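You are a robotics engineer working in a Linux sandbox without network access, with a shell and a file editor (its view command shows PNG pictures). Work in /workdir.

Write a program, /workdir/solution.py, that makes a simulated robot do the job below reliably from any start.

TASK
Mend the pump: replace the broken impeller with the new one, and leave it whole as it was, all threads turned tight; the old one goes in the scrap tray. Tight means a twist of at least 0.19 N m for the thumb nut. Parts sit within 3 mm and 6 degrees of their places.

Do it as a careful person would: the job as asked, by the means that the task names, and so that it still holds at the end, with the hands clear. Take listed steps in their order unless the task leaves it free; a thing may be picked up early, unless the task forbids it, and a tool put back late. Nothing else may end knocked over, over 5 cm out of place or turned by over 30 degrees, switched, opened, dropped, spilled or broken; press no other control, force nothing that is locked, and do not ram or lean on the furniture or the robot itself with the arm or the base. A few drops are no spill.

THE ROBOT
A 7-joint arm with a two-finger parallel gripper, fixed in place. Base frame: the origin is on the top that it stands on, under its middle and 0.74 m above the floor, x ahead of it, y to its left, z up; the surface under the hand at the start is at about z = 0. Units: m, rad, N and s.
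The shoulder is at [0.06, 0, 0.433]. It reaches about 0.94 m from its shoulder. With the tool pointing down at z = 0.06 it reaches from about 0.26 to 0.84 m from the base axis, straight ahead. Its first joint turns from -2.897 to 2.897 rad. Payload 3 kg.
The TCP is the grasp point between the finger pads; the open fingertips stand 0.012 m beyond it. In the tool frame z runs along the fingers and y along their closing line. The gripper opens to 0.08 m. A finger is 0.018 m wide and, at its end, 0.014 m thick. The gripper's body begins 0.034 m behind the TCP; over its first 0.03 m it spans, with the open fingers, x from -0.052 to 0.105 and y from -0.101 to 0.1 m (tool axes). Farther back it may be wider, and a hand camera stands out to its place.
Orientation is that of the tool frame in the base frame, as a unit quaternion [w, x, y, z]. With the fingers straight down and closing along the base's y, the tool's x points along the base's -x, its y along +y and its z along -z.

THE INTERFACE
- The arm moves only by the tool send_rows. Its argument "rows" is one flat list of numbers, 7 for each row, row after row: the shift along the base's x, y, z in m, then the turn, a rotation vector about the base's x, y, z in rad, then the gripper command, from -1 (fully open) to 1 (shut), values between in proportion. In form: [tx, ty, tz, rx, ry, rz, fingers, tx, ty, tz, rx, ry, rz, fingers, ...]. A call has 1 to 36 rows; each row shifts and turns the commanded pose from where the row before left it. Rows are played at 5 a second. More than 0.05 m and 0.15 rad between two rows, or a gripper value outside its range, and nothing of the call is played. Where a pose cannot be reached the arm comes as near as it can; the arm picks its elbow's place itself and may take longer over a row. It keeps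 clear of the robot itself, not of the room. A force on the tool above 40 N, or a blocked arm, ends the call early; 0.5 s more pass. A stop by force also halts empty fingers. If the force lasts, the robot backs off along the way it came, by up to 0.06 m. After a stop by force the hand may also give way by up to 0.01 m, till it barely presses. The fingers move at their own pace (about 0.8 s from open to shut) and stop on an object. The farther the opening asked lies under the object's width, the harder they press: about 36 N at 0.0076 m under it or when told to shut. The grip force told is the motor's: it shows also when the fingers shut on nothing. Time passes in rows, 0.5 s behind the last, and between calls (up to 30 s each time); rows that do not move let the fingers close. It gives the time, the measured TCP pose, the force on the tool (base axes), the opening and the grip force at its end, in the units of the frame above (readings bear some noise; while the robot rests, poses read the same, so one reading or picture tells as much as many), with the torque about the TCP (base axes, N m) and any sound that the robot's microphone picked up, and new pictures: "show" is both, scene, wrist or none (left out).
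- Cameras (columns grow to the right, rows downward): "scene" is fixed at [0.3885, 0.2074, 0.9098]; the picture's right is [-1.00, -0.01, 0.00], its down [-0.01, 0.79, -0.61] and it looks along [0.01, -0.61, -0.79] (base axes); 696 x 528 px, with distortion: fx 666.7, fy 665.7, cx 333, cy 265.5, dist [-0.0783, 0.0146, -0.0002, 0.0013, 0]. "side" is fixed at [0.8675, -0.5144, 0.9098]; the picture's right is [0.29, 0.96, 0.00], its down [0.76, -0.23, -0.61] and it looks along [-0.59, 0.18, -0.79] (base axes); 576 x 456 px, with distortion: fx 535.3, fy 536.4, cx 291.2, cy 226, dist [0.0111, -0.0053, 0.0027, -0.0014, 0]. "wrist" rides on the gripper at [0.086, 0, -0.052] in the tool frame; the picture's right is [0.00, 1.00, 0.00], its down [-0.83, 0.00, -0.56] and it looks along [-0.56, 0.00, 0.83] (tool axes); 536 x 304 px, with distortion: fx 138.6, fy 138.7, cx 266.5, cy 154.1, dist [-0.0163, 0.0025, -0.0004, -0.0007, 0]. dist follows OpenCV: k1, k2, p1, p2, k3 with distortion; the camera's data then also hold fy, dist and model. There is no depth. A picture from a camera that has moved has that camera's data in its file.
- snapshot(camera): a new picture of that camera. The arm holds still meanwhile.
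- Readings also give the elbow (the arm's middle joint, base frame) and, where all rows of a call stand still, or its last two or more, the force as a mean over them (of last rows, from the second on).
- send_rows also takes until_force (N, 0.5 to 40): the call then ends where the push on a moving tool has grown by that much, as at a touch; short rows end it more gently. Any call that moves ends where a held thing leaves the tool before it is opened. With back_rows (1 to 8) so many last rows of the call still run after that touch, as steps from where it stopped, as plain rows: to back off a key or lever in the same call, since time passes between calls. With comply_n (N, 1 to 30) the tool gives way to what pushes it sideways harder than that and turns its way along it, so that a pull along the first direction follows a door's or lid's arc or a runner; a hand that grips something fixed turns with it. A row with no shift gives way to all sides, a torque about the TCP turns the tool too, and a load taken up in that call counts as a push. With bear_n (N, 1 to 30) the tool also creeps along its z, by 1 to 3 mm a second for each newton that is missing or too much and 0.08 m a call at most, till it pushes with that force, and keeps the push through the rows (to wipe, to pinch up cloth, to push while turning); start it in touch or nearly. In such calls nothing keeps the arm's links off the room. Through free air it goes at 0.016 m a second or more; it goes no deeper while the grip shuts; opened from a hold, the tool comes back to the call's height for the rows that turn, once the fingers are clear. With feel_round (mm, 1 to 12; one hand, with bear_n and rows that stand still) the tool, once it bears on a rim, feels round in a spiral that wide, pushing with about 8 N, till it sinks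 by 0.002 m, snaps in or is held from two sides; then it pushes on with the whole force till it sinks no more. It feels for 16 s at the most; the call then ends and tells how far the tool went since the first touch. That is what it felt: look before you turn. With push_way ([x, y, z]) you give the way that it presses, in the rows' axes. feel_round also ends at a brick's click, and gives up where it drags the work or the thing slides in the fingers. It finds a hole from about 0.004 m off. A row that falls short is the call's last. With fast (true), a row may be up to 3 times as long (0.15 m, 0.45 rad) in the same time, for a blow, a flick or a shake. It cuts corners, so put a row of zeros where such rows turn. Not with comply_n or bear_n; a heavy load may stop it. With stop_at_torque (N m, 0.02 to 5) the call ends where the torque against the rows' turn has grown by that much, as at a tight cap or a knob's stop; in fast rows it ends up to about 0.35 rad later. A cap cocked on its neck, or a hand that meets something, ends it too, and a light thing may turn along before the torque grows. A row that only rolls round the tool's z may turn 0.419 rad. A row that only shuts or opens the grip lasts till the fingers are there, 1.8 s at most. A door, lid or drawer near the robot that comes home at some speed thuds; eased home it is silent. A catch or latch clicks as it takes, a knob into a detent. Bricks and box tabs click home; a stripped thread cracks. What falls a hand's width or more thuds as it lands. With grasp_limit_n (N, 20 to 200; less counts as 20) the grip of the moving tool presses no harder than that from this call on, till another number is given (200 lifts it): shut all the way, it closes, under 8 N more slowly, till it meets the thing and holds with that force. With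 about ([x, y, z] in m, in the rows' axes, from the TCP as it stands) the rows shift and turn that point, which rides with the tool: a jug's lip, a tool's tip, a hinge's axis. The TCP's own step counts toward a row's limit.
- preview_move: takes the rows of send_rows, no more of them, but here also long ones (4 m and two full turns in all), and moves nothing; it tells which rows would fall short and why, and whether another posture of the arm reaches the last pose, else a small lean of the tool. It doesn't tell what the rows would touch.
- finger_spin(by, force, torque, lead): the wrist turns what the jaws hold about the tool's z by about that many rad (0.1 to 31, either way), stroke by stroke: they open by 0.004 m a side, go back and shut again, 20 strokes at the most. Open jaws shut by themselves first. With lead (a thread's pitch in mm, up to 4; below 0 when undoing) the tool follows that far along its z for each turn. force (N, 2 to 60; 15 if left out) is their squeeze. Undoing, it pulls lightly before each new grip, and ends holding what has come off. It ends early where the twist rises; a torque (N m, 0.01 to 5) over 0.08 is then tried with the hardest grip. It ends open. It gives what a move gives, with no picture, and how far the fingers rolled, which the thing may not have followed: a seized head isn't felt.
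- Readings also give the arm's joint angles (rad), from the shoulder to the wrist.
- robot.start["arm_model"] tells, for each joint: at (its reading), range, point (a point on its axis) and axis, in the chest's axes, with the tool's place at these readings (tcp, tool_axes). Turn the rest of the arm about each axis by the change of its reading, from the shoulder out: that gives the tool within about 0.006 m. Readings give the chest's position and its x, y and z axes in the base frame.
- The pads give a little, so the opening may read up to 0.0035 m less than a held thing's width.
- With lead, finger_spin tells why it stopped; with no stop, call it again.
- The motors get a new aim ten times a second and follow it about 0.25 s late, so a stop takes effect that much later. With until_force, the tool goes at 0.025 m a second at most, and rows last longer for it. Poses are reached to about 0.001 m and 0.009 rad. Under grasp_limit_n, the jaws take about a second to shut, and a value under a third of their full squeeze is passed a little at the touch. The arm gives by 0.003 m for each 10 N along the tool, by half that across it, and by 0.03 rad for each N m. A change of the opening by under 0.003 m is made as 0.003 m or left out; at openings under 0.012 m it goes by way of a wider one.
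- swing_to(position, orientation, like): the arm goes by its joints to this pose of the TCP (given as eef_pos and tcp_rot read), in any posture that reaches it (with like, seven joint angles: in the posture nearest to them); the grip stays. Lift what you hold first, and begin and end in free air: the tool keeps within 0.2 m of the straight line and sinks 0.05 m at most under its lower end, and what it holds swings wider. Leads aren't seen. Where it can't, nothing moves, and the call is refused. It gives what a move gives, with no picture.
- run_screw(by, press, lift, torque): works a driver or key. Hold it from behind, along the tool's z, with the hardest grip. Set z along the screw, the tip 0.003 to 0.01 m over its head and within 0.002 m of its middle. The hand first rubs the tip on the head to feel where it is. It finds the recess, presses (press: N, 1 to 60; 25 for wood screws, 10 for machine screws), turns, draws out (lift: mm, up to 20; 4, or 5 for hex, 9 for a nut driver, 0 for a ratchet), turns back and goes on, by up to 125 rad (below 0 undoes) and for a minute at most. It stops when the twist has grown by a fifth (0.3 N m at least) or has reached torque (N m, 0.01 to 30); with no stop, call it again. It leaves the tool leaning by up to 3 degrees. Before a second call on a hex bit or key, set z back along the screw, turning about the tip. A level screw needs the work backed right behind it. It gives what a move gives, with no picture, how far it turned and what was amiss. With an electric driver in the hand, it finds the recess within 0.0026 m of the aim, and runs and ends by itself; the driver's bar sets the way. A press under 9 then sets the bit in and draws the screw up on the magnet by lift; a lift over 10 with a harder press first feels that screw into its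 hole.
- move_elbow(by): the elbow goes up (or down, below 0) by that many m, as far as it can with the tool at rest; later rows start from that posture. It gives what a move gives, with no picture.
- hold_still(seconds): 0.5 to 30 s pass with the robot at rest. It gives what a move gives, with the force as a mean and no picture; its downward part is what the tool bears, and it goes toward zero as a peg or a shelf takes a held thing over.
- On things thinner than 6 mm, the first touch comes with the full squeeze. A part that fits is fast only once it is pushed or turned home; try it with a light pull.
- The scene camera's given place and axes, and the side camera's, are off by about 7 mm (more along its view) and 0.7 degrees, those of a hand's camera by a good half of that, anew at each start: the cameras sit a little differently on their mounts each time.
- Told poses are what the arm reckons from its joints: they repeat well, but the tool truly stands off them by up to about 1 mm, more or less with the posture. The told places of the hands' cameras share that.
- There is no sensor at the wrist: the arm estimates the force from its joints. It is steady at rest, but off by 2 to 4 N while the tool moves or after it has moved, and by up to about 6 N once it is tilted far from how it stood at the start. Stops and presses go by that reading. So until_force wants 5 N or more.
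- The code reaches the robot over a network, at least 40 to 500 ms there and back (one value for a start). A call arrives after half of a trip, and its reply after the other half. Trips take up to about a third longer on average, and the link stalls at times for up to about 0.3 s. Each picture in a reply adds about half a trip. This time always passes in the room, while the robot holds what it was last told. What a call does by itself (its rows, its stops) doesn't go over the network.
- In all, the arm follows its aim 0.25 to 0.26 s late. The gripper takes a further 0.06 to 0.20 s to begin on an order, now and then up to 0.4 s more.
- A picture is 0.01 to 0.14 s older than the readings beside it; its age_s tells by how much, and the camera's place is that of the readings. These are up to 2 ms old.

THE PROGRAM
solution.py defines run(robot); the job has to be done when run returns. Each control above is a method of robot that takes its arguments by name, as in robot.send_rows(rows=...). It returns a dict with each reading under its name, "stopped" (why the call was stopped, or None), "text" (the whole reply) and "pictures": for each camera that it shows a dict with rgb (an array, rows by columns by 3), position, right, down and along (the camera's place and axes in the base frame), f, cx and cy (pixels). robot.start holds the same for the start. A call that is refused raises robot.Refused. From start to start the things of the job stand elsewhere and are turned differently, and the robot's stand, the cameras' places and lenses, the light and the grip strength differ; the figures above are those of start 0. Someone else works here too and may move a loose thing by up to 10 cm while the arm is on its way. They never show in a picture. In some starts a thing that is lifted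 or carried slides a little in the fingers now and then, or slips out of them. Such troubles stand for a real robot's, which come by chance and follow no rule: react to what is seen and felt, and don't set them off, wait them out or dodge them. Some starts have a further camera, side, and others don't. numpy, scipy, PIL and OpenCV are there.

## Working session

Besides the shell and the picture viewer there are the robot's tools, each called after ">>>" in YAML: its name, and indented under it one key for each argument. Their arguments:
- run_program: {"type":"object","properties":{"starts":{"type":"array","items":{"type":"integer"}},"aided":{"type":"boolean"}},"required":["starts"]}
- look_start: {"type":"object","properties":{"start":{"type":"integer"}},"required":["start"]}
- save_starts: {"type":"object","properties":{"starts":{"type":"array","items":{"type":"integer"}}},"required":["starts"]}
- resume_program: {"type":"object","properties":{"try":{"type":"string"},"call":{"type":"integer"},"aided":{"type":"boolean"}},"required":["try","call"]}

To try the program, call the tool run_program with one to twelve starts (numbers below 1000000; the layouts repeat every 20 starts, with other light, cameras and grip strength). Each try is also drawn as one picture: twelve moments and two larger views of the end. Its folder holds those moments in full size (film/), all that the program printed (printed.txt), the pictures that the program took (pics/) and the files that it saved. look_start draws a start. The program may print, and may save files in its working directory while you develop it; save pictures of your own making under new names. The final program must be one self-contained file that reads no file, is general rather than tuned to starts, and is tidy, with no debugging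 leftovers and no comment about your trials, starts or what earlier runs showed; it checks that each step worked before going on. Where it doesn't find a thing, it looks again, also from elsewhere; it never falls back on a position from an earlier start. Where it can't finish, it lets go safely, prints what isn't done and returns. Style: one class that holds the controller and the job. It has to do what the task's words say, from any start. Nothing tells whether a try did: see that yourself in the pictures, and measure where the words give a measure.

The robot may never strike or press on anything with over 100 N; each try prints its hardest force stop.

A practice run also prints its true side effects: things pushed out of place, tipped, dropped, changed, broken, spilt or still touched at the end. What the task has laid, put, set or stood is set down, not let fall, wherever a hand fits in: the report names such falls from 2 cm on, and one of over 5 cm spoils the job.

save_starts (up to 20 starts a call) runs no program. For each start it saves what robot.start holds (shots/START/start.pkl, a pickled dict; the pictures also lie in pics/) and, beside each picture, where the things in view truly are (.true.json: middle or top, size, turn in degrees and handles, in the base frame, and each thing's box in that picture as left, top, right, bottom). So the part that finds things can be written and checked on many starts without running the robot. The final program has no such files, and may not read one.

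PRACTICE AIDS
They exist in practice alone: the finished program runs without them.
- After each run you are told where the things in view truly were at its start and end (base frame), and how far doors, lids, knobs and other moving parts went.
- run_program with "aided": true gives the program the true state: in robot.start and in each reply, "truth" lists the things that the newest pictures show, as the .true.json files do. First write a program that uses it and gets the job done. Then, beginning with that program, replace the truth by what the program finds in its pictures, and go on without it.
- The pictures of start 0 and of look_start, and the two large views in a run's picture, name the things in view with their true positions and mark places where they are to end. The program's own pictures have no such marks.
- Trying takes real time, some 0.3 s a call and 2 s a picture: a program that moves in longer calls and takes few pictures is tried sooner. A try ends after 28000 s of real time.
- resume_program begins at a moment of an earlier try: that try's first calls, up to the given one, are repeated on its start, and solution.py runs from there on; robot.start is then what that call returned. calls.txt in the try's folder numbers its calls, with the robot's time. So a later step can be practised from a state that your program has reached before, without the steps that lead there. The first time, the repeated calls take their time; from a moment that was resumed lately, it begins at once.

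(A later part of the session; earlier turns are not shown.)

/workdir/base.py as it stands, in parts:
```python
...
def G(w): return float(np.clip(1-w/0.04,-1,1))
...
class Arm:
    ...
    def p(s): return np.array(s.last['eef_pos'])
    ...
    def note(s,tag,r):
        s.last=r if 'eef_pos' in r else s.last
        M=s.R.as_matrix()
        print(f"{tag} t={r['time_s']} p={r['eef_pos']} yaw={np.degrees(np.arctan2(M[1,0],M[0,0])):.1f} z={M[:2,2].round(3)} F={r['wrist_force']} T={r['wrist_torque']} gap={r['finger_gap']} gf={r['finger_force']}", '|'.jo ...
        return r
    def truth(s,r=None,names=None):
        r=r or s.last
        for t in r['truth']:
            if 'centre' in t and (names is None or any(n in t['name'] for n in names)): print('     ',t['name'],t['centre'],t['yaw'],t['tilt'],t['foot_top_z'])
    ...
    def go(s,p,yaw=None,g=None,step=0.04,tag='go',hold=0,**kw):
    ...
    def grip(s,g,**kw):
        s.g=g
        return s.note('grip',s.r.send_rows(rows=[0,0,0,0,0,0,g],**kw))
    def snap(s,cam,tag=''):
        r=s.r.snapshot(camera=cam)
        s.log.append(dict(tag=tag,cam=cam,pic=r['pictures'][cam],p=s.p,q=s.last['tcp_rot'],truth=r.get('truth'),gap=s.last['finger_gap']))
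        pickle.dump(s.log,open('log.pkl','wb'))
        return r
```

View /workdir/v/a.png

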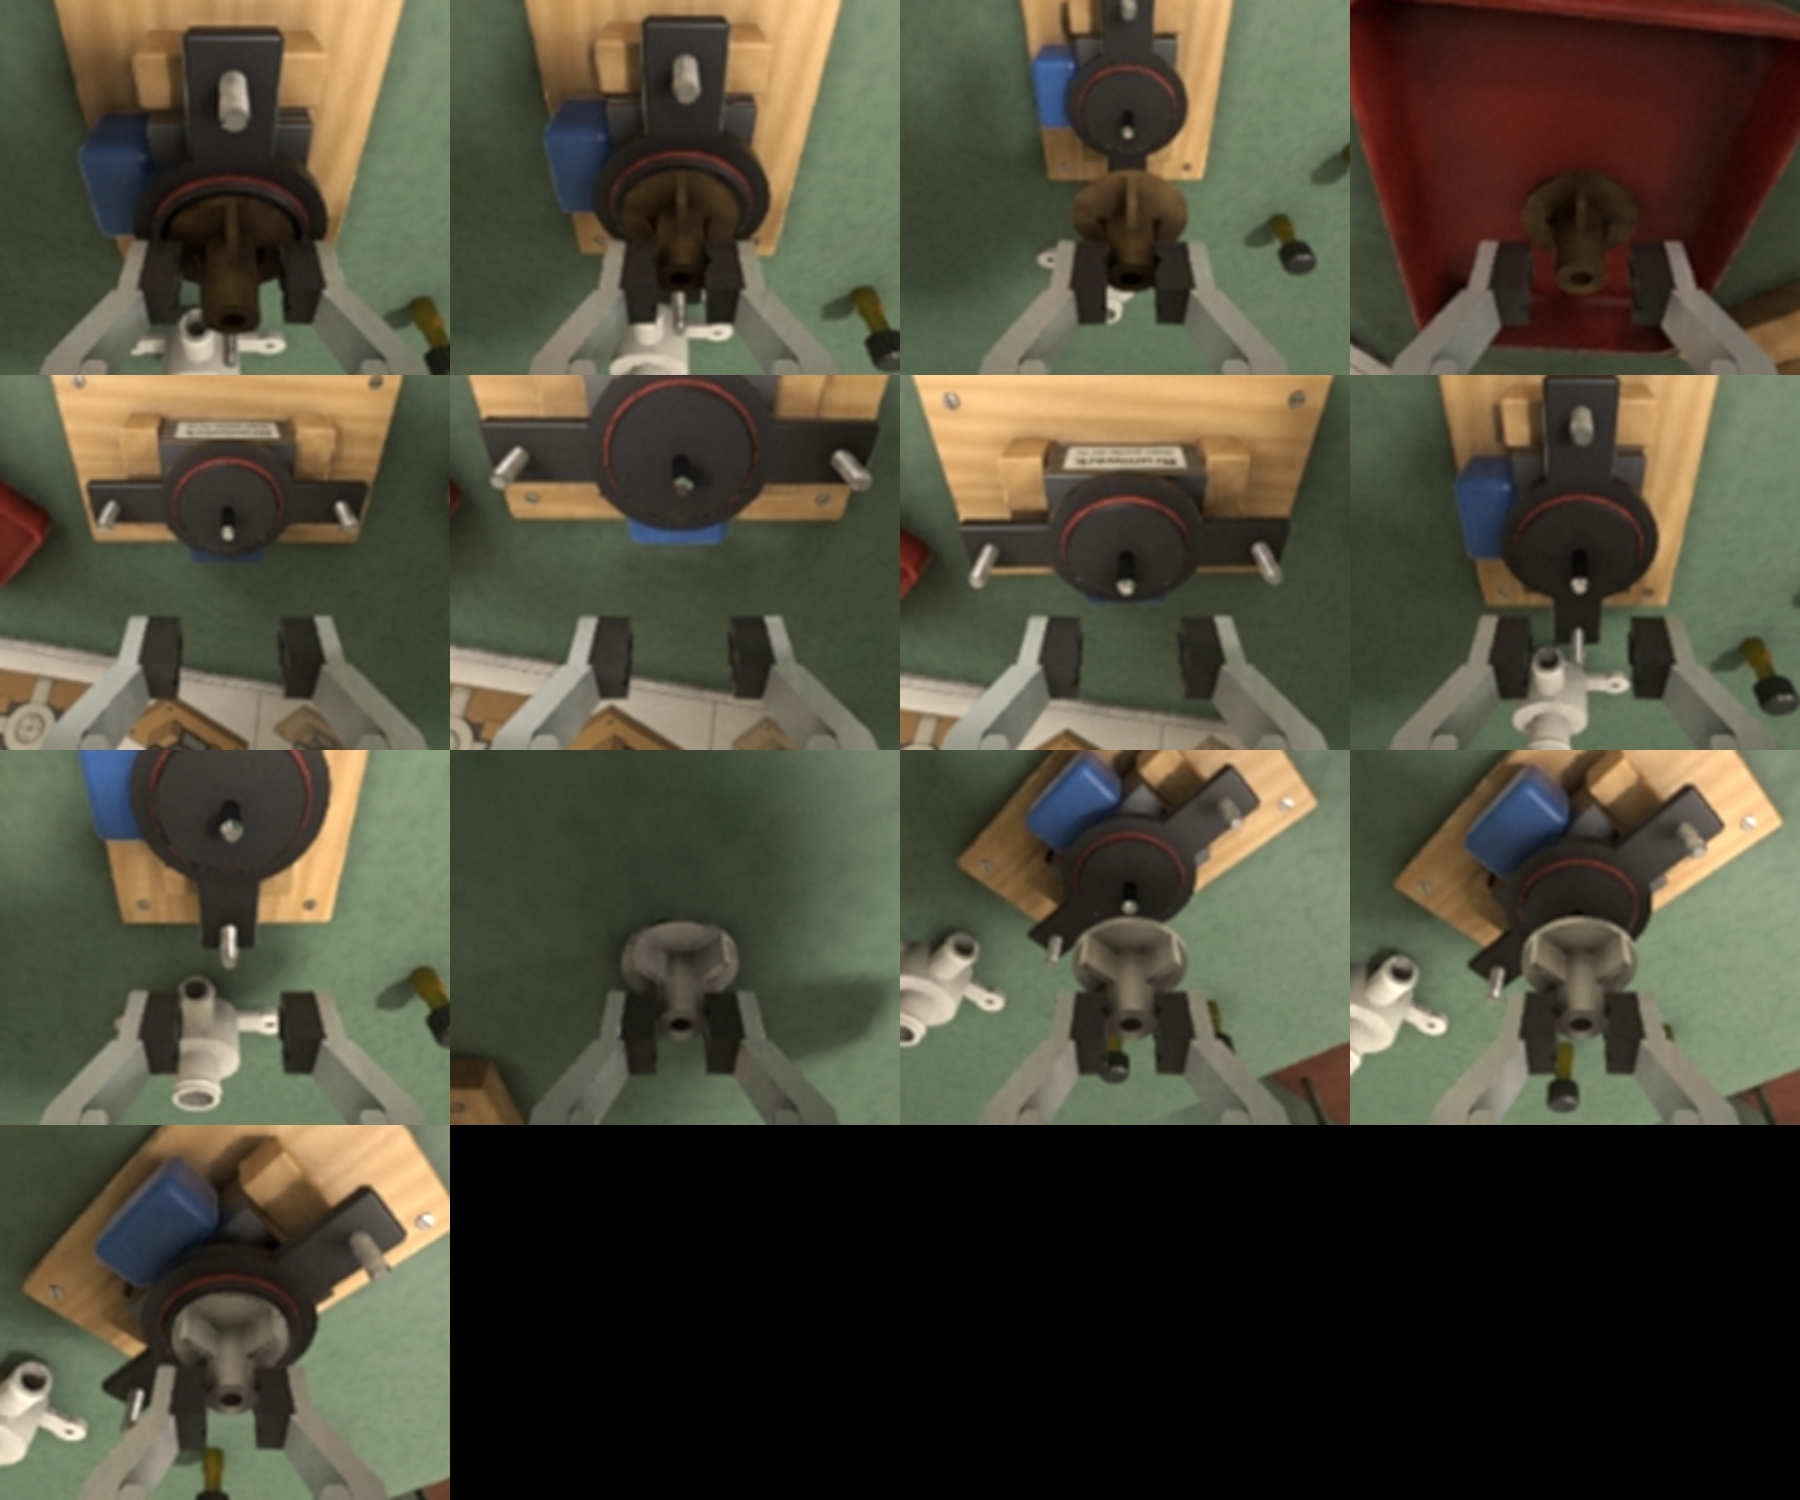

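```bash
cd /workdir; cat base.py > solution.py; cat >> solution.py <<'EOF'
pi=np.pi
def run(robot):
    a=Arm(robot,1)
    c=np.array([0.45,-0.16,0])
    Z=lambda z,dx=0,dy=0: c+[dx,dy,z]
    y=pi+0.8
    for dx in (0.0015,0.003):
        print('imp off',dx)
        a.go(Z(0.125),y,step=0.01); a.go(Z(0.12,dx),y); a.truth(names=['new'])
        a.go(Z(0.085,dx),y,until_force=5,step=0.004);  a.truth(names=['new'])
        if a.p[2]>0.1:
            a.note('feel',robot.send_rows(rows=[0,0,0,0,0,0,1]*3,bear_n=8,feel_round=4)); a.truth(names=['new'])
            a.go([*a.p[:2],0.085],y,until_force=5,step=0.004);  a.truth(names=['new'])
    a.grip(G(0.03)); a.go(Z(0.16),y); a.snap('wrist')
    a.go(Z(0.16,0.2,-0.02),pi,g=G(0.074))
    a.go(Z(0.05,0.2,-0.02),pi)
    a.go(Z(0.032,0.2,-0.02),pi,until_force=5,step=0.004)
    a.grip(1)
    a.go(Z(0.16,0.2,-0.02),pi)
    a.go(Z(0.16),pi/2)
    for dx in (0.0,0.0015,0.003):
        print('housing off',dx)
        a.go(Z(0.125),pi/2,step=0.01); a.go(Z(0.12,0,dx),pi/2); a.truth(names=['hous'])
        a.go(Z(0.085,0,dx),pi/2,until_force=6,step=0.004);  a.truth(names=['hous'])
        if a.p[2]>0.096:
            a.note('feel',robot.send_rows(rows=[0,0,0,0,0,0,1]*3,bear_n=8,feel_round=4)); a.truth(names=['hous'])
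            a.go([*a.p[:2],0.085],pi/2,until_force=6,step=0.004);  a.truth(names=['hous'])
    a.grip(G(0.074)); a.truth(names=['hous']); a.go(Z(0.17),pi/2)
    a.go([0.6,-0.02,0.17],pi,g=G(0.04))
    a.go([0.6,-0.02,0.07],pi)
    a.go([0.6,-0.02,0.048],pi,step=0.005)
    a.grip(1)
    a.go([0.6,-0.02,0.19],pi)
    a.go(Z(0.19,0.054),3*pi/2); a.go(Z(0.14,0.054),3*pi/2); a.truth(a.snap('wrist'),['nut'])
    for dx in (0.003,0.0015,0.0):
        print('nut off',dx)
        a.go(Z(0.135,0.054+dx),3*pi/2); a.truth(names=['nut'])
        a.go(Z(0.11,0.054+dx),3*pi/2,until_force=5,step=0.003);  a.truth(names=['nut'])
        if dx:
            a.note('feel',robot.send_rows(rows=[0,0,0,0,0,0,1]*3,bear_n=8,feel_round=4)); a.truth(names=['nut'])
            a.go(a.p+[0,0,0.012],3*pi/2)
    a.snap('wrist')
EOF
```

```text
(no output)
```

>>> resume_program:
  try: "runs/008_start14"
  call: 116
  aided: true

```text
start 14: the program ran to its end; ended at 602 s after 53 calls; force stops 0; side effects: dp nut0 is still touched; picture: runs/009_start14/film.png
truly, at the start (base frame, m): new impeller middle [0.296, -0.018, 0.013], turned 46.0 degrees; pump housing middle [0.45, -0.146, 0.09], turned 180.0 degrees; thumb nut middle [0.504, -0.16, 0.091], turned 180.0 degrees; thumb nut middle [0.396, -0.16, 0.091], turned 180.0 degrees; scrap top [0.255, -0.196, 0.004], turned 134.0 degrees; leaflet middle [0.394, -0.487, 0.133], turned 163.0 degrees; scrap tray middle [0.255, -0.196, 0.013], turned 134.0 degrees
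truly, at the end (base frame, m): new impeller middle [0.45, -0.161, 0.077], turned 91.0 degrees; pump housing middle [0.451, -0.146, 0.09], turned 180.0 degrees; thumb nut middle [0.504, -0.161, 0.102], turned 81.0 degrees; thumb nut middle [0.521, 0.019, 0.025], turned -2.0 degrees; broken impeller middle [0.266, -0.201, 0.017], turned 140.0 degrees; scrap top [0.255, -0.196, 0.004], turned 134.0 degrees; scrap tray middle [0.255, -0.196, 0.013], turned 134.0 degrees; leaflet middle [0.394, -0.487, 0.133], turned 163.0 degrees
0.019, 0.025] -2.0 0 [0.0, 0.05]
feel t=588.0 p=[0.5037, -0.1599, 0.1202] yaw=-90.0 z=[0.003 0.003] F=[1.5, -0.5, 2.5] T=[0.23, -0.16, -0.06] gap=0.0246 gf=42.7 mean force: [0.64, -0.69, 7.13]|the tool went since the first touch: [-0.0035, 0.0, -0.0055]|stopped in row 3: it sank and bears again, or is held from two sides; the commanded pose is now the measured one
      thumb nut [0.504, -0.16, 0.097] 84.0 0 [0.072, 0.122]
      thumb nut [0.521, 0.019, 0.025] -2.0 0 [0.0, 0.05]
go t=589.0 p=[0.5035, -0.1595, 0.1324] yaw=-90.0 z=[ 0.001 -0.004] F=[0.7, -0.4, -1.7] T=[-0.07, -0.08, -0.01] gap=0.0246 gf=43.3 
nut off 0.0015
go t=589.9 p=[0.5055, -0.1602, 0.1347] yaw=-90.0 z=[0.    0.003] F=[-1.6, 0.1, -0.1] T=[-0.03, -0.17, 0.05] gap=0.0246 gf=43.0 
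      thumb nut [0.506, -0.161, 0.111] 83.0 0 [0.086, 0.136]
      thumb nut [0.521, 0.019, 0.025] -2.0 0 [0.0, 0.05]
go t=591.6 p=[0.5053, -0.1602, 0.1263] yaw=-90.0 z=[0.    0.006] F=[0.3, -0.7, -2.1] T=[0.05, 0.17, 0.03] gap=0.0246 gf=42.7 stopped in row 5: the force on the tool changed by as much as was asked; the commanded pose now lies on the row's line, as far along as the tool got
      thumb nut [0.506, -0.161, 0.103] 83.0 0 [0.078, 0.128]
      thumb nut [0.521, 0.019, 0.025] -2.0 0 [0.0, 0.05]
feel t=597.7 p=[0.5036, -0.1597, 0.1205] yaw=-89.8 z=[-0.006  0.003] F=[2.6, 0.5, 0.6] T=[-0.12, 0.12, 0.15] gap=0.0246 gf=43.3 mean force: [-0.32, 1.8, 6.5]|the tool went since the first touch: [-0.0015, 0.0004, -0.0049]|stopped in row 3: it sank and bears again, or is held from two sides; the commanded pose is now the measured one
      thumb nut [0.504, -0.16, 0.097] 83.0 0 [0.072, 0.122]
      thumb nut [0.521, 0.019, 0.025] -2.0 0 [0.0, 0.05]
go t=598.8 p=[0.5034, -0.1599, 0.1328] yaw=-89.8 z=[-0.006  0.003] F=[1.6, 0.5, -1.0] T=[0.11, 0.21, 0.1] gap=0.0244 gf=43.1 
nut off 0.0
go t=599.6 p=[0.5047, -0.1599, 0.1351] yaw=-90.2 z=[ 0.006 -0.003] F=[2.2, -0.4, -1.2] T=[0.12, 0.18, -0.07] gap=0.0244 gf=43.1 
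      thumb nut [0.505, -0.161, 0.111] 81.0 1 [0.086, 0.136]
      thumb nut [0.521, 0.019, 0.025] -2.0 0 [0.0, 0.05]
go t=601.3 p=[0.5035, -0.1602, 0.1263] yaw=-90.2 z=[ 0.003 -0.003] F=[0.2, -0.7, -1.5] T=[0.25, 0.12, -0.11] gap=0.0244 gf=43.4 stopped in row 5: the force on the tool changed by as much as was asked; the commanded pose now lies on the row's line, as far along as the tool got
      thumb nut [0.504, -0.161, 0.102] 81.0 1 [0.077, 0.127]
      thumb nut [0.521, 0.019, 0.025] -2.0 0 [0.0, 0.05]
```

```bash
cd /workdir; sed -e 's/the force on the tool changed.*got/touch/' -e 's/T=\[[^]]*\]//' runs/009_start14/printed.txt | cut -c1-330 | head -62; tail -3 runs/009_start14/calls.txt
```

```text
imp off 0.0015
go t=498.5 p=[0.4501, -0.1604, 0.1243] yaw=-134.4 z=[-0.003 -0.003] F=[-0.5, -1.1, -0.2]  gap=0.0139 gf=43.0 
go t=499.4 p=[0.4514, -0.1603, 0.1207] yaw=-133.7 z=[0.006 0.007] F=[-0.5, -2.8, -1.4]  gap=0.0139 gf=42.7 
      new impeller [0.451, -0.161, 0.104] 92.0 1 [0.091, 0.117]
go t=501.0 p=[0.4516, -0.1596, 0.1091] yaw=-134.2 z=[-0.004 -0.002] F=[-1.4, -0.9, -1.0]  gap=0.0139 gf=43.8 stopped in row 5: touch
      new impeller [0.451, -0.16, 0.093] 91.0 0 [0.08, 0.105]
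feel t=509.6 p=[0.4497, -0.1597, 0.0929] yaw=-133.8 z=[ 0.003 -0.003] F=[3.8, -0.1, 0.5]  gap=0.0139 gf=42.5 mean force: [0.21, 0.64, 5.79]|the tool went since the first touch: [-0.0009, 0.0, -0.0001]|stopped in row 3: it sank and bears again, or is held from two sides; the commanded pose is now the measured one
      new impeller [0.45, -0.161, 0.077] 92.0 0 [0.064, 0.089]
go t=510.6 p=[0.4497, -0.1597, 0.0928] yaw=-133.8 z=[ 0.003 -0.003] F=[1.9, 0.3, -0.7]  gap=0.0139 gf=42.9 stopped in row 2: touch
      new impeller [0.45, -0.161, 0.077] 92.0 0 [0.064, 0.089]
imp off 0.003
go t=512.1 p=[0.4497, -0.1601, 0.1253] yaw=-134.3 z=[-0.009  0.005] F=[2.0, -0.1, -1.0]  gap=0.0139 gf=42.8 
go t=513.0 p=[0.4532, -0.1598, 0.1202] yaw=-134.4 z=[ 0.003 -0.003] F=[1.1, -1.8, -0.4]  gap=0.0139 gf=42.6 
      new impeller [0.453, -0.161, 0.104] 91.0 0 [0.091, 0.116]
go t=514.5 p=[0.4536, -0.1602, 0.1108] yaw=-134.4 z=[ 0.001 -0.002] F=[-0.3, -1.0, -0.8]  gap=0.0139 gf=43.3 stopped in row 4: touch
      new impeller [0.453, -0.161, 0.095] 91.0 0 [0.082, 0.107]
feel t=520.2 p=[0.45, -0.1599, 0.0928] yaw=-134.2 z=[0.002 0.005] F=[0.5, -1.0, -0.5]  gap=0.0139 gf=42.6 mean force: [-0.02, -1.06, 5.64]|the tool went since the first touch: [-0.0037, 0.0004, -0.018]|stopped in row 3: it sank and bears again, or is held from two sides; the commanded pose is now the measured one
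      new impeller [0.45, -0.161, 0.077] 91.0 0 [0.064, 0.089]
go t=521.3 p=[0.45, -0.1599, 0.0927] yaw=-134.2 z=[0.002 0.005] F=[1.4, -0.8, -1.8]  gap=0.0139 gf=43.7 stopped in row 2: touch
      new impeller [0.45, -0.161, 0.077] 91.0 0 [0.064, 0.089]
grip t=522.3 p=[0.45, -0.1599, 0.0927] yaw=-134.2 z=[0.002 0.005] F=[1.4, -1.0, -2.0]  gap=0.0299 gf=0.2 mean force: [1.41, -1.02, -1.95]
go t=523.4 p=[0.4502, -0.1605, 0.1598] yaw=-134.2 z=[-0.002 -0.005] F=[2.4, -1.3, 0.2]  gap=0.0299 gf=0.0 
go t=525.6 p=[0.6498, -0.1795, 0.1598] yaw=179.9 z=[-0.006  0.002] F=[0.6, 0.1, -0.2]  gap=0.0737 gf=0.1 
go t=527.0 p=[0.6508, -0.1796, 0.0501] yaw=-179.9 z=[ 0.01  -0.002] F=[0.8, -0.5, 0.6]  gap=0.0737 gf=0.1 
go t=528.7 p=[0.6494, -0.1805, 0.0315] yaw=180.0 z=[ 0.    -0.002] F=[-0.7, -0.4, -1.1]  gap=0.0737 gf=0.1 
grip t=530.3 p=[0.6495, -0.1805, 0.0318] yaw=-179.9 z=[ 0.    -0.002] F=[-0.7, -0.5, -1.0]  gap=0.0576 gf=42.4 mean force: [-0.64, -0.49, -1.05]
go t=531.8 p=[0.6488, -0.1802, 0.1602] yaw=-180.0 z=[-0.006  0.004] F=[0.2, -1.4, 0.0]  gap=0.0576 gf=42.6 
go t=534.9 p=[0.4502, -0.1595, 0.1607] yaw=90.2 z=[-0.003 -0.003] F=[1.3, -1.0, -0.1]  gap=0.0576 gf=43.4 
housing off 0.0
go t=536.3 p=[0.4508, -0.1608, 0.1244] yaw=89.6 z=[ 0.004 -0.001] F=[-0.2, -1.9, -0.5]  gap=0.0576 gf=43.2 
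go t=537.3 p=[0.4493, -0.1592, 0.1207] yaw=90.2 z=[-0.004  0.001] F=[1.0, 0.7, -0.4]  gap=0.0576 gf=43.4 
      pump housing [0.45, -0.145, 0.119] -180.0 0 [0.089, 0.149]
go t=539.8 p=[0.4505, -0.16, 0.0919] yaw=90.2 z=[-0.004  0.001] F=[-0.3, -0.1, 1.9]  gap=0.0576 gf=43.2 stopped in row 9: touch
      pump housing [0.451, -0.146, 0.09] -180.0 0 [0.06, 0.12]
housing off 0.0015
go t=541.3 p=[0.4499, -0.1596, 0.1251] yaw=90.2 z=[0.004 0.001] F=[1.5, -1.0, -0.7]  gap=0.0576 gf=43.1 
go t=542.3 p=[0.4499, -0.1592, 0.1201] yaw=89.7 z=[-0.001 -0.004] F=[0.4, -0.3, -1.0]  gap=0.0576 gf=42.8 
      pump housing [0.45, -0.145, 0.118] 180.0 0 [0.088, 0.149]
go t=544.2 p=[0.4498, -0.1586, 0.1022] yaw=90.0 z=[-0.001 -0.001] F=[0.2, -3.0, -0.9]  gap=0.0576 gf=42.6 stopped in row 6: touch
      pump housing [0.45, -0.145, 0.1] -180.0 1 [0.069, 0.131]
feel t=553.2 p=[0.4504, -0.1595, 0.0917] yaw=90.2 z=[-0.011  0.008] F=[-1.0, -1.0, 0.8]  gap=0.0576 gf=43.3 mean force: [0.71, -2.43, 6.55]|the tool went since the first touch: [0.0002, -0.0003, -0.0004]|stopped in row 3: it sank and bears again, or is held from two sides; the commanded pose is now the measured one
      pump housing [0.451, -0.145, 0.09] -180.0 0 [0.06, 0.12]
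go t=554.3 p=[0.45, -0.1596, 0.0919] yaw=90.0 z=[-0.011  0.006] F=[0.5, -2.3, -0.9]  gap=0.0576 gf=43.2 stopped in row 2: touch
      pump housing [0.45, -0.146, 0.09] 180.0 0 [0.06, 0.12]
housing off 0.003
go t=555.8 p=[0.4498, -0.1601, 0.1247] yaw=90.2 z=[ 0.01  -0.001] F=[1.3, -0.3, -0.5]  gap=0.0576 gf=42.9 
go t=556.7 p=[0.4508, -0.1567, 0.1195] yaw=90.1 z=[ 0.    -0.003] F=[0.2, -1.9, 0.5]  gap=0.0576 gf=42.7 
      pump housing [0.451, -0.143, 0.118] -180.0 1 [0.087, 0.149]
go t=558.4 p=[0.4511, -0.1568, 0.1101] yaw=90.1 z=[ 0.003 -0.003] F=[1.8, 0.7, -1.5]  gap=0.0576 gf=43.0 stopped in row 5: touch
      pump housing [0.451, -0.143, 0.108] 180.0 1 [0.077, 0.139]
feel t=562.9 p=[0.4505, -0.1596, 0.092] yaw=90.3 z=[-0.008 -0.   ] F=[1.3, -0.5, -1.5]  gap=0.0576 gf=43.0 mean force: [0.07, -1.24, 4.2]|the tool went since the first touch: [-0.0005, -0.003, -0.0178]|stopped in row 3: it sank and bears again, or is held from two sides; the commanded pose is now the measured one
      pump housing [0.451, -0.146, 0.09] -180.0 0 [0.06, 0.12]
go t=563.9 p=[0.4505, -0.16, 0.0919] yaw=89.8 z=[-0.006  0.   ] F=[-0.5, 0.5, -0.2]  gap=0.0576 gf=43.1 stopped in row 2: touch
      pump housing [0.451, -0.146, 0.09] 180.0 0 [0.06, 0.12]
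grip t=565.0 p=[0.4506, -0.1597, 0.0918] yaw=89.8 z=[0.004 0.001] F=[0.7, -0.1, -0.6]  gap=0.0737 gf=0.0 mean force: [0.39, 0.06, -0.23]
      pump housing [0.451, -0.146, 0.09] 180.0 0 [0.06, 0.12]
go t=566.1 p=[0.4497, -0.1603, 0.1703] yaw=89.8 z=[-0.001 -0.001] F=[1.8, -0.4, -2.1]  gap=0.0737 gf=0.1 
go t=569.4 p=[0.5997, -0.0195, 0.1702] yaw=-179.8 z=[0.004 0.   ] F=[0.0, 0.5, -1.6]  gap=0.0396 gf=0.0 
go t=570.7 p=[0.601, -0.02, 0.0704] yaw=-179.8 z=[-0.004 -0.002] F=[0.4, -3.3, -0.8]  gap=0.0396 gf=0.1 
go t=572.4 p=[0.5996, -0.0205, 0.0473] yaw=179.7 z=[ 0.004 -0.   ] F=[0.8, -1.2, -0.4]  gap=0.0396 gf=0.0 
grip t=573.6 p=[0.5996, -0.0206, 0.0474] yaw=179.7 z=[ 0.006 -0.   ] F=[0.8, -1.2, -0.2]  gap=0.0249 gf=43.0 mean force: [0.78, -1.18, -0.27]
go t=575.2 p=[0.599, -0.0196, 0.1899] yaw=-179.7 z=[-0.004 -0.002] F=[0.3, -2.4, -2.0]  gap=0.0249 gf=43.8 
167 599.6 s send_rows
168 601.3 s send_rows
169 601.4 s snapshot
```

```bash
cd /workdir
cat base.py > solution.py; cat >> solution.py <<'EOF'
pi=np.pi
def run(robot):
    a=Arm(robot,1)
    def nut(r=None):
        t=[t for t in (r or a.last)['truth'] if t['name']=='thumb nut' and t['centre'][2]>0.05]
        print('      ',[(x['centre'],x['yaw'],x['tilt']) for x in t])
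    def roll(by,**kw):
        n=int(np.ceil(abs(by)/0.41))
        r=a.note('roll',robot.send_rows(rows=[0,0,0,0,0,-by/n,a.g]*n,**kw)); nut(); return r
    a.note('feel',robot.send_rows(rows=[0,0,0,0,0,0,1]*3,bear_n=8,feel_round=4)); nut()
    roll(3.0,bear_n=5,stop_at_torque=0.15)
    for k in range(9):
        a.grip(G(0.034))
        roll(-(pi+2.0+np.arctan2(a.p[1],a.p[0]-0.06)+1.4-a.yaw))
        a.grip(1)
        r=roll(5.0,stop_at_torque=0.15)
        if r['stopped']: print('STOP',r['stopped']); break
    a.note('hold',robot.hold_still(seconds=0.5))
EOF
```

```text
(no output)
```

>>> resume_program:
  try: "runs/009_start14"
  call: 168
  aided: true

```text
start 14: the program ran to its end; ended at 612 s after 7 calls; force stops 0; side effects: dp nut0 is still touched; picture: runs/010_start14/film.png
truly, at the start (base frame, m): new impeller middle [0.296, -0.018, 0.013], turned 46.0 degrees; pump housing middle [0.45, -0.146, 0.09], turned 180.0 degrees; thumb nut middle [0.504, -0.16, 0.091], turned 180.0 degrees; thumb nut middle [0.396, -0.16, 0.091], turned 180.0 degrees; scrap top [0.255, -0.196, 0.004], turned 134.0 degrees; leaflet middle [0.394, -0.487, 0.133], turned 163.0 degrees; scrap tray middle [0.255, -0.196, 0.013], turned 134.0 degrees
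truly, at the end (base frame, m): new impeller middle [0.45, -0.161, 0.077], turned 91.0 degrees; pump housing middle [0.451, -0.146, 0.09], turned 180.0 degrees; thumb nut middle [0.504, -0.16, 0.097], turned -68.0 degrees; thumb nut middle [0.521, 0.019, 0.025], turned -2.0 degrees; broken impeller middle [0.266, -0.201, 0.017], turned 140.0 degrees; scrap top [0.255, -0.196, 0.004], turned 134.0 degrees; scrap tray middle [0.255, -0.196, 0.013], turned 134.0 degrees; leaflet middle [0.394, -0.487, 0.133], turned 163.0 degrees
feel t=602.5 p=[0.5039, -0.1602, 0.1204] yaw=-90.5 z=[-0.006 -0.006] F=[-0.5, 0.3, -0.5] T=[0.16, 0.09, -0.05] gap=0.0249 gf=43.1 mean force: [-1.2, 0.24, 7.33]|the tool went since the first touch: [-0.0003, 0.0001, -0.0042]|stopped in row 3: it sank and bears again, or is held from two sides; the commanded pose is now the measured one
       [([0.504, -0.16, 0.097], 91.0, 0)]
roll t=604.2 p=[0.5037, -0.1602, 0.1203] yaw=-139.8 z=[-0.007  0.002] F=[1.6, -1.0, 0.2] T=[0.11, 0.1, -0.04] gap=0.0249 gf=43.0 stopped in row 3: the torque grew by the amount asked; the commanded pose is now the measured one
       [([0.504, -0.16, 0.097], 42.0, 0)]
grip t=605.3 p=[0.5037, -0.1601, 0.1202] yaw=-139.9 z=[-0.007  0.002] F=[1.5, -1.1, -0.3] T=[0.1, 0.09, -0.03] gap=0.0339 gf=0.0 mean force: [1.55, -1.18, -0.21]
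roll t=607.2 p=[0.5038, -0.1593, 0.1205] yaw=-4.5 z=[ 0.004 -0.004] F=[1.4, -1.3, -0.8] T=[-0.01, 0.09, -0.12] gap=0.0339 gf=0.2 
       [([0.504, -0.16, 0.097], 42.0, 0)]
grip t=608.3 p=[0.5037, -0.1598, 0.1204] yaw=-4.9 z=[ 0.002 -0.004] F=[1.0, -2.0, -0.9] T=[0.04, 0.01, -0.06] gap=0.0242 gf=43.4 mean force: [1.0, -1.87, -0.87]
roll t=610.6 p=[0.5037, -0.1599, 0.1202] yaw=-114.2 z=[-0.003 -0.002] F=[0.9, -1.5, 1.8] T=[0.32, 0.17, 0.04] gap=0.0242 gf=43.2 stopped in row 6: the torque grew by the amount asked; the commanded pose is now the measured one
       [([0.504, -0.16, 0.097], -68.0, 0)]
STOP stopped in row 6: the torque grew by the amount asked; the commanded pose is now the measured one
hold t=611.8 p=[0.5037, -0.1599, 0.1202] yaw=-114.1 z=[-0.004 -0.   ] F=[1.2, -2.1, 1.6] T=[0.29, 0.16, 0.03] gap=0.0242 gf=43.1 mean force: [1.18, -2.01, 1.62]
```

```bash
cd /workdir; sed -e 's/the force on the tool changed.*got/touch/' -e 's/mean force.*//' runs/010_start14/printed.txt | cut -c1-250 | head -24; tail -3 runs/010_start14/calls.txt
```

```text
feel t=602.5 p=[0.5039, -0.1602, 0.1204] yaw=-90.5 z=[-0.006 -0.006] F=[-0.5, 0.3, -0.5] T=[0.16, 0.09, -0.05] gap=0.0249 gf=43.1 
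       [([0.504, -0.16, 0.097], 91.0, 0)]
roll t=604.2 p=[0.5037, -0.1602, 0.1203] yaw=-139.8 z=[-0.007  0.002] F=[1.6, -1.0, 0.2] T=[0.11, 0.1, -0.04] gap=0.0249 gf=43.0 stopped in row 3: the torque grew by the amount asked; the commanded pose is now the measured one
       [([0.504, -0.16, 0.097], 42.0, 0)]
grip t=605.3 p=[0.5037, -0.1601, 0.1202] yaw=-139.9 z=[-0.007  0.002] F=[1.5, -1.1, -0.3] T=[0.1, 0.09, -0.03] gap=0.0339 gf=0.0 
roll t=607.2 p=[0.5038, -0.1593, 0.1205] yaw=-4.5 z=[ 0.004 -0.004] F=[1.4, -1.3, -0.8] T=[-0.01, 0.09, -0.12] gap=0.0339 gf=0.2 
       [([0.504, -0.16, 0.097], 42.0, 0)]
grip t=608.3 p=[0.5037, -0.1598, 0.1204] yaw=-4.9 z=[ 0.002 -0.004] F=[1.0, -2.0, -0.9] T=[0.04, 0.01, -0.06] gap=0.0242 gf=43.4 
roll t=610.6 p=[0.5037, -0.1599, 0.1202] yaw=-114.2 z=[-0.003 -0.002] F=[0.9, -1.5, 1.8] T=[0.32, 0.17, 0.04] gap=0.0242 gf=43.2 stopped in row 6: the torque grew by the amount asked; the commanded pose is now the measured one
       [([0.504, -0.16, 0.097], -68.0, 0)]
STOP stopped in row 6: the torque grew by the amount asked; the commanded pose is now the measured one
hold t=611.8 p=[0.5037, -0.1599, 0.1202] yaw=-114.1 z=[-0.004 -0.   ] F=[1.2, -2.1, 1.6] T=[0.29, 0.16, 0.03] gap=0.0242 gf=43.1 
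173 608.3 s send_rows
174 610.6 s send_rows
175 611.8 s hold_still
```

```bash
cd /workdir; cat base.py > solution.py; cat >> solution.py <<'EOF'
pi=np.pi
def run(robot):
    a=Arm(robot,1)
    def nut(r=None):
        t=[t for t in (r or a.last)['truth'] if t['name']=='thumb nut' and t['centre'][2]>0.05]
        return [(x['centre'][2],x['yaw']) for x in t]
    def roll(by,**kw):
        n=int(np.ceil(abs(by)/0.41))
        a.last=r=robot.send_rows(rows=[0,0,0,0,0,-by/n,a.g]*n,**kw)
        print(f"roll {by:.2f} t={r['time_s']} p={r['eef_pos']} yaw={np.degrees(a.yaw):.1f} q7={r['joint angles'][6]} F={r['wrist_force']} Tz={r['wrist_torque'][2]} gap={r['finger_gap']}",nut(),(r['stopped'] or '')[:50]); return r
    def grip(g):
        a.g=g; a.last=r=robot.send_rows(rows=[0,0,0,0,0,0,g]); print('  grip',g,r['time_s'],r['wrist_torque'][2])
    grip(G(0.034))
    roll(-3.3-a.last['joint angles'][6])
    for k in range(10): roll(0.5)
    for k in range(10):
        roll(-3.3-a.last['joint angles'][6])
        grip(1)
        r=roll(5.0,stop_at_torque=0.35)
        if r['stopped']: break
        grip(G(0.034))
    a.note('hold',robot.hold_still(seconds=0.5))
EOF
```

```text
(no output)
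```

>>> resume_program:
  try: "runs/010_start14"
  call: 175
  aided: true

```text
start 14: the program ran to its end; ended at 635 s after 16 calls; force stops 0; side effects: dp nut0 is still touched; picture: runs/011_start14/film.png
truly, at the start (base frame, m): new impeller middle [0.296, -0.018, 0.013], turned 46.0 degrees; pump housing middle [0.45, -0.146, 0.09], turned 180.0 degrees; thumb nut middle [0.504, -0.16, 0.091], turned 180.0 degrees; thumb nut middle [0.396, -0.16, 0.091], turned 180.0 degrees; scrap top [0.255, -0.196, 0.004], turned 134.0 degrees; leaflet middle [0.394, -0.487, 0.133], turned 163.0 degrees; scrap tray middle [0.255, -0.196, 0.013], turned 134.0 degrees
truly, at the end (base frame, m): new impeller middle [0.45, -0.161, 0.077], turned 91.0 degrees; pump housing middle [0.451, -0.146, 0.09], turned 180.0 degrees; thumb nut middle [0.504, -0.16, 0.096], turned 126.0 degrees; thumb nut middle [0.521, 0.019, 0.025], turned -2.0 degrees; broken impeller middle [0.266, -0.201, 0.017], turned 140.0 degrees; scrap top [0.255, -0.196, 0.004], turned 134.0 degrees; scrap tray middle [0.255, -0.196, 0.013], turned 134.0 degrees; leaflet middle [0.394, -0.487, 0.133], turned 163.0 degrees
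  grip 0.1499999999999999 612.9 0.03
roll -2.14 t=614.8 p=[0.5032, -0.1596, 0.12] yaw=368.9 q7=-2.986 F=[1.3, -0.5, -0.9] Tz=-0.15 gap=0.0343 [(0.097, -68.0)] 
roll 0.50 t=615.8 p=[0.5037, -0.1596, 0.1202] yaw=339.7 q7=-2.532 F=[-1.0, -1.0, -0.1] Tz=-0.03 gap=0.0343 [(0.097, -68.0)] 
roll 0.50 t=616.9 p=[0.5034, -0.1601, 0.1199] yaw=311.3 q7=-2.11 F=[0.8, -2.1, -0.2] Tz=0.02 gap=0.0343 [(0.097, -68.0)] 
roll 0.50 t=618.0 p=[0.5036, -0.1601, 0.1204] yaw=282.5 q7=-1.686 F=[-0.2, -1.5, -0.3] Tz=0.03 gap=0.0343 [(0.097, -68.0)] 
roll 0.50 t=619.1 p=[0.5043, -0.1606, 0.1205] yaw=253.7 q7=-1.286 F=[-0.5, -0.6, -1.3] Tz=0.06 gap=0.0343 [(0.097, -68.0)] 
roll 0.50 t=620.2 p=[0.5033, -0.1595, 0.1206] yaw=225.0 q7=-0.892 F=[0.8, -1.1, 0.2] Tz=-0.14 gap=0.0343 [(0.097, -68.0)] 
roll 0.50 t=621.2 p=[0.5038, -0.1602, 0.1197] yaw=196.4 q7=-0.503 F=[1.1, 1.7, -2.2] Tz=-0.05 gap=0.0343 [(0.097, -68.0)] 
roll 0.50 t=622.4 p=[0.5042, -0.1598, 0.1197] yaw=168.1 q7=-0.119 F=[1.2, -1.2, 0.1] Tz=0.18 gap=0.0343 [(0.097, -68.0)] 
roll 0.50 t=623.5 p=[0.5037, -0.1603, 0.1197] yaw=139.3 q7=0.258 F=[-0.6, -1.0, -1.4] Tz=0.14 gap=0.0343 [(0.097, -68.0)] 
roll 0.50 t=624.6 p=[0.5033, -0.1603, 0.1194] yaw=110.6 q7=0.649 F=[0.3, -1.3, -1.4] Tz=-0.01 gap=0.0343 [(0.097, -68.0)] 
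roll 0.50 t=625.6 p=[0.5037, -0.1597, 0.1204] yaw=82.1 q7=1.063 F=[1.4, 0.2, -2.2] Tz=0.05 gap=0.0343 [(0.097, -68.0)] 
roll -4.36 t=628.5 p=[0.5038, -0.1602, 0.1202] yaw=332.5 q7=-2.417 F=[1.9, -0.8, -0.7] Tz=-0.11 gap=0.0343 [(0.097, -68.0)] 
  grip 1 630.0 -0.17
roll 5.00 t=633.5 p=[0.5036, -0.16, 0.1198] yaw=166.6 q7=-0.101 F=[0.4, 0.0, -0.7] Tz=0.15 gap=0.0244 [(0.096, 126.0)] stopped in row 8: the torque grew by the amount as
hold t=634.7 p=[0.5036, -0.16, 0.1198] yaw=166.6 z=[-0.005  0.005] F=[0.6, -0.5, -0.9] T=[-0.09, 0.05, 0.16] gap=0.0244 gf=43.5 mean force: [0.58, -0.41, -0.85]
```

```bash
cd /workdir; cat runs/011_start14/printed.txt | cut -c1-250 | head -20; tail -3 runs/011_start14/calls.txt
```

```text
  grip 0.1499999999999999 612.9 0.03
roll -2.14 t=614.8 p=[0.5032, -0.1596, 0.12] yaw=368.9 q7=-2.986 F=[1.3, -0.5, -0.9] Tz=-0.15 gap=0.0343 [(0.097, -68.0)] 
roll 0.50 t=615.8 p=[0.5037, -0.1596, 0.1202] yaw=339.7 q7=-2.532 F=[-1.0, -1.0, -0.1] Tz=-0.03 gap=0.0343 [(0.097, -68.0)] 
roll 0.50 t=616.9 p=[0.5034, -0.1601, 0.1199] yaw=311.3 q7=-2.11 F=[0.8, -2.1, -0.2] Tz=0.02 gap=0.0343 [(0.097, -68.0)] 
roll 0.50 t=618.0 p=[0.5036, -0.1601, 0.1204] yaw=282.5 q7=-1.686 F=[-0.2, -1.5, -0.3] Tz=0.03 gap=0.0343 [(0.097, -68.0)] 
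roll 0.50 t=619.1 p=[0.5043, -0.1606, 0.1205] yaw=253.7 q7=-1.286 F=[-0.5, -0.6, -1.3] Tz=0.06 gap=0.0343 [(0.097, -68.0)] 
roll 0.50 t=620.2 p=[0.5033, -0.1595, 0.1206] yaw=225.0 q7=-0.892 F=[0.8, -1.1, 0.2] Tz=-0.14 gap=0.0343 [(0.097, -68.0)] 
roll 0.50 t=621.2 p=[0.5038, -0.1602, 0.1197] yaw=196.4 q7=-0.503 F=[1.1, 1.7, -2.2] Tz=-0.05 gap=0.0343 [(0.097, -68.0)] 
roll 0.50 t=622.4 p=[0.5042, -0.1598, 0.1197] yaw=168.1 q7=-0.119 F=[1.2, -1.2, 0.1] Tz=0.18 gap=0.0343 [(0.097, -68.0)] 
roll 0.50 t=623.5 p=[0.5037, -0.1603, 0.1197] yaw=139.3 q7=0.258 F=[-0.6, -1.0, -1.4] Tz=0.14 gap=0.0343 [(0.097, -68.0)] 
roll 0.50 t=624.6 p=[0.5033, -0.1603, 0.1194] yaw=110.6 q7=0.649 F=[0.3, -1.3, -1.4] Tz=-0.01 gap=0.0343 [(0.097, -68.0)] 
roll 0.50 t=625.6 p=[0.5037, -0.1597, 0.1204] yaw=82.1 q7=1.063 F=[1.4, 0.2, -2.2] Tz=0.05 gap=0.0343 [(0.097, -68.0)] 
roll -4.36 t=628.5 p=[0.5038, -0.1602, 0.1202] yaw=332.5 q7=-2.417 F=[1.9, -0.8, -0.7] Tz=-0.11 gap=0.0343 [(0.097, -68.0)] 
  grip 1 630.0 -0.17
roll 5.00 t=633.5 p=[0.5036, -0.16, 0.1198] yaw=166.6 q7=-0.101 F=[0.4, 0.0, -0.7] Tz=0.15 gap=0.0244 [(0.096, 126.0)] stopped in row 8: the torque grew by the amount as
hold t=634.7 p=[0.5036, -0.16, 0.1198] yaw=166.6 z=[-0.005  0.005] F=[0.6, -0.5, -0.9] T=[-0.09, 0.05, 0.16] gap=0.0244 gf=43.5 mean force: [0.58, -0.41, -0.85]
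189 630.0 s send_rows
190 633.5 s send_rows
191 634.7 s hold_still
```

```bash
cd /workdir; cat > t_common.py <<'EOF'
pi=np.pi
def tools(robot,a):
    def nut(r=None):
        t=[t for t in (r or a.last)['truth'] if t['name']=='thumb nut' and t['centre'][2]>0.05]
        return [(x['centre'][2],x['yaw']) for x in t]
    def roll(by,**kw):
        n=int(np.ceil(abs(by)/0.41))
        a.last=r=robot.send_rows(rows=[0,0,0,0,0,-by/n,a.g]*n,**kw)
        print(f"roll {by:.2f} t={r['time_s']} p={r['eef_pos']} yaw={np.degrees(a.yaw):.1f} q7={r['joint angles'][6]} F={r['wrist_force']} Tz={r['wrist_torque'][2]} gap={r['finger_gap']}",nut(),(r['stopped'] or '')[:50],[l for l in r['text'].split('\n') if 'sound' in l or 'heard' in l]); return r
    def grip(g,**kw):
        a.g=g; a.last=r=robot.send_rows(rows=[0,0,0,0,0,0,g],**kw)
    return nut,roll,grip
EOF
cat base.py t_common.py > solution.py; cat >> solution.py <<'EOF'
def run(robot):
    a=Arm(robot,1); nut,roll,grip=tools(robot,a)
    for k in range(6):
        grip(G(0.034))
        roll(a.yaw-np.radians(360))
        a.go([0.5038,-0.16,0.1192-0.0008*k])
        grip(1)
        r=roll(4.8,stop_at_torque=0.7)
        if r['stopped']: break
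    grip(G(0.034))
    roll(a.yaw-np.radians(360))
    grip(1,grasp_limit_n=20)
    for k in range(13):
        r=roll(0.4)
EOF
```

```text
(no output)
```

>>> resume_program:
  try: "runs/011_start14"
  call: 191
  aided: true

```text
start 14: the program ran to its end; ended at 716 s after 46 calls; force stops 0; side effects: dp nut0 is still touched; picture: runs/012_start14/film.png
truly, at the start (base frame, m): new impeller middle [0.296, -0.018, 0.013], turned 46.0 degrees; pump housing middle [0.45, -0.146, 0.09], turned 180.0 degrees; thumb nut middle [0.504, -0.16, 0.091], turned 180.0 degrees; thumb nut middle [0.396, -0.16, 0.091], turned 180.0 degrees; scrap top [0.255, -0.196, 0.004], turned 134.0 degrees; leaflet middle [0.394, -0.487, 0.133], turned 163.0 degrees; scrap tray middle [0.255, -0.196, 0.013], turned 134.0 degrees
truly, at the end (base frame, m): pump housing middle [0.451, -0.146, 0.09], turned 180.0 degrees; thumb nut middle [0.504, -0.16, 0.091], turned 67.0 degrees; thumb nut middle [0.521, 0.019, 0.025], turned -2.0 degrees; broken impeller middle [0.266, -0.201, 0.017], turned 140.0 degrees; scrap top [0.255, -0.196, 0.004], turned 134.0 degrees; scrap tray middle [0.255, -0.196, 0.013], turned 134.0 degrees; leaflet middle [0.394, -0.487, 0.133], turned 163.0 degrees
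  []
roll -4.80 t=680.6 p=[0.503, -0.1598, 0.117] yaw=360.5 q7=-2.843 F=[1.7, -2.2, -0.4] Tz=-0.13 gap=0.0343 [(0.093, 104.0)]  []
go t=681.5 p=[0.5041, -0.1599, 0.1156] yaw=-0.1 z=[ 0.002 -0.   ] F=[0.5, -0.3, -1.1] T=[-0.01, 0.13, -0.02] gap=0.0343 gf=0.0 
roll 4.80 t=685.9 p=[0.5038, -0.1595, 0.1151] yaw=84.6 q7=0.997 F=[-2.0, 1.7, 0.2] Tz=0.01 gap=0.0242 [(0.092, -171.0)]  []
roll -4.80 t=690.0 p=[0.504, -0.1603, 0.1164] yaw=360.1 q7=-2.838 F=[2.7, 0.4, -0.2] Tz=0.1 gap=0.0343 [(0.092, -171.0)]  []
go t=690.9 p=[0.504, -0.1603, 0.1148] yaw=-0.1 z=[0.    0.004] F=[2.4, -0.1, 0.2] T=[-0.22, 0.05, 0.08] gap=0.0343 gf=0.1 
roll 4.80 t=695.3 p=[0.5035, -0.1596, 0.1143] yaw=84.7 q7=0.998 F=[-0.1, -3.1, -1.6] Tz=-0.02 gap=0.0244 [(0.091, -86.0)]  []
roll -4.81 t=699.4 p=[0.5035, -0.1607, 0.1147] yaw=360.7 q7=-2.84 F=[0.3, -1.0, 0.5] Tz=0.05 gap=0.0343 [(0.091, -86.0)]  []
roll 0.40 t=701.8 p=[0.5036, -0.16, 0.1146] yaw=337.2 q7=-2.478 F=[-1.9, -0.7, -1.2] Tz=-0.03 gap=0.0251 [(0.091, -110.0)]  []
roll 0.40 t=702.6 p=[0.5036, -0.16, 0.1146] yaw=314.4 q7=-2.135 F=[1.5, -1.2, -0.3] Tz=0.02 gap=0.0251 [(0.091, -133.0)]  []
roll 0.40 t=704.3 p=[0.5035, -0.1601, 0.1145] yaw=291.6 q7=-1.801 F=[0.4, 1.0, -3.0] Tz=0.05 gap=0.0251 [(0.091, -155.0)]  []
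roll 0.40 t=705.2 p=[0.5035, -0.1601, 0.1144] yaw=268.4 q7=-1.468 F=[1.6, -1.0, -2.0] Tz=-0.05 gap=0.0251 [(0.091, -178.0)]  []
roll 0.40 t=706.8 p=[0.5034, -0.1601, 0.1144] yaw=245.7 q7=-1.15 F=[0.0, -1.4, -3.8] Tz=-0.06 gap=0.0251 [(0.091, 159.0)]  []
roll 0.40 t=707.7 p=[0.5033, -0.1601, 0.1143] yaw=222.8 q7=-0.838 F=[0.5, -2.4, -4.5] Tz=0.05 gap=0.0251 [(0.091, 136.0)]  []
roll 0.40 t=708.6 p=[0.5033, -0.1601, 0.1142] yaw=199.5 q7=-0.524 F=[0.7, -0.9, -4.6] Tz=-0.01 gap=0.0251 [(0.091, 113.0)]  []
roll 0.40 t=709.4 p=[0.5033, -0.16, 0.1142] yaw=176.7 q7=-0.218 F=[1.8, -0.2, -4.0] Tz=0.09 gap=0.0251 [(0.091, 90.0)]  []
roll 0.40 t=710.3 p=[0.5034, -0.16, 0.1152] yaw=154.1 q7=0.08 F=[1.4, -0.5, -2.3] Tz=0.15 gap=0.0249 [(0.091, 79.0)]  []
roll 0.40 t=712.5 p=[0.5035, -0.1598, 0.116] yaw=131.2 q7=0.386 F=[1.4, -0.1, -1.3] Tz=0.11 gap=0.0251 [(0.091, 68.0)]  []
roll 0.40 t=713.5 p=[0.5036, -0.1601, 0.1162] yaw=108.4 q7=0.684 F=[-0.8, -2.2, -1.8] Tz=0.35 gap=0.0246 [(0.091, 68.0)]  []
roll 0.40 t=715.2 p=[0.5036, -0.16, 0.1163] yaw=85.1 q7=1.002 F=[0.9, 0.2, 2.8] Tz=0.03 gap=0.0246 [(0.091, 67.0)]  []
roll 0.40 t=716.0 p=[0.5034, -0.1603, 0.1162] yaw=62.3 q7=1.318 F=[0.3, -2.1, 4.9] Tz=0.17 gap=0.0251 [(0.091, 67.0)]  []
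```

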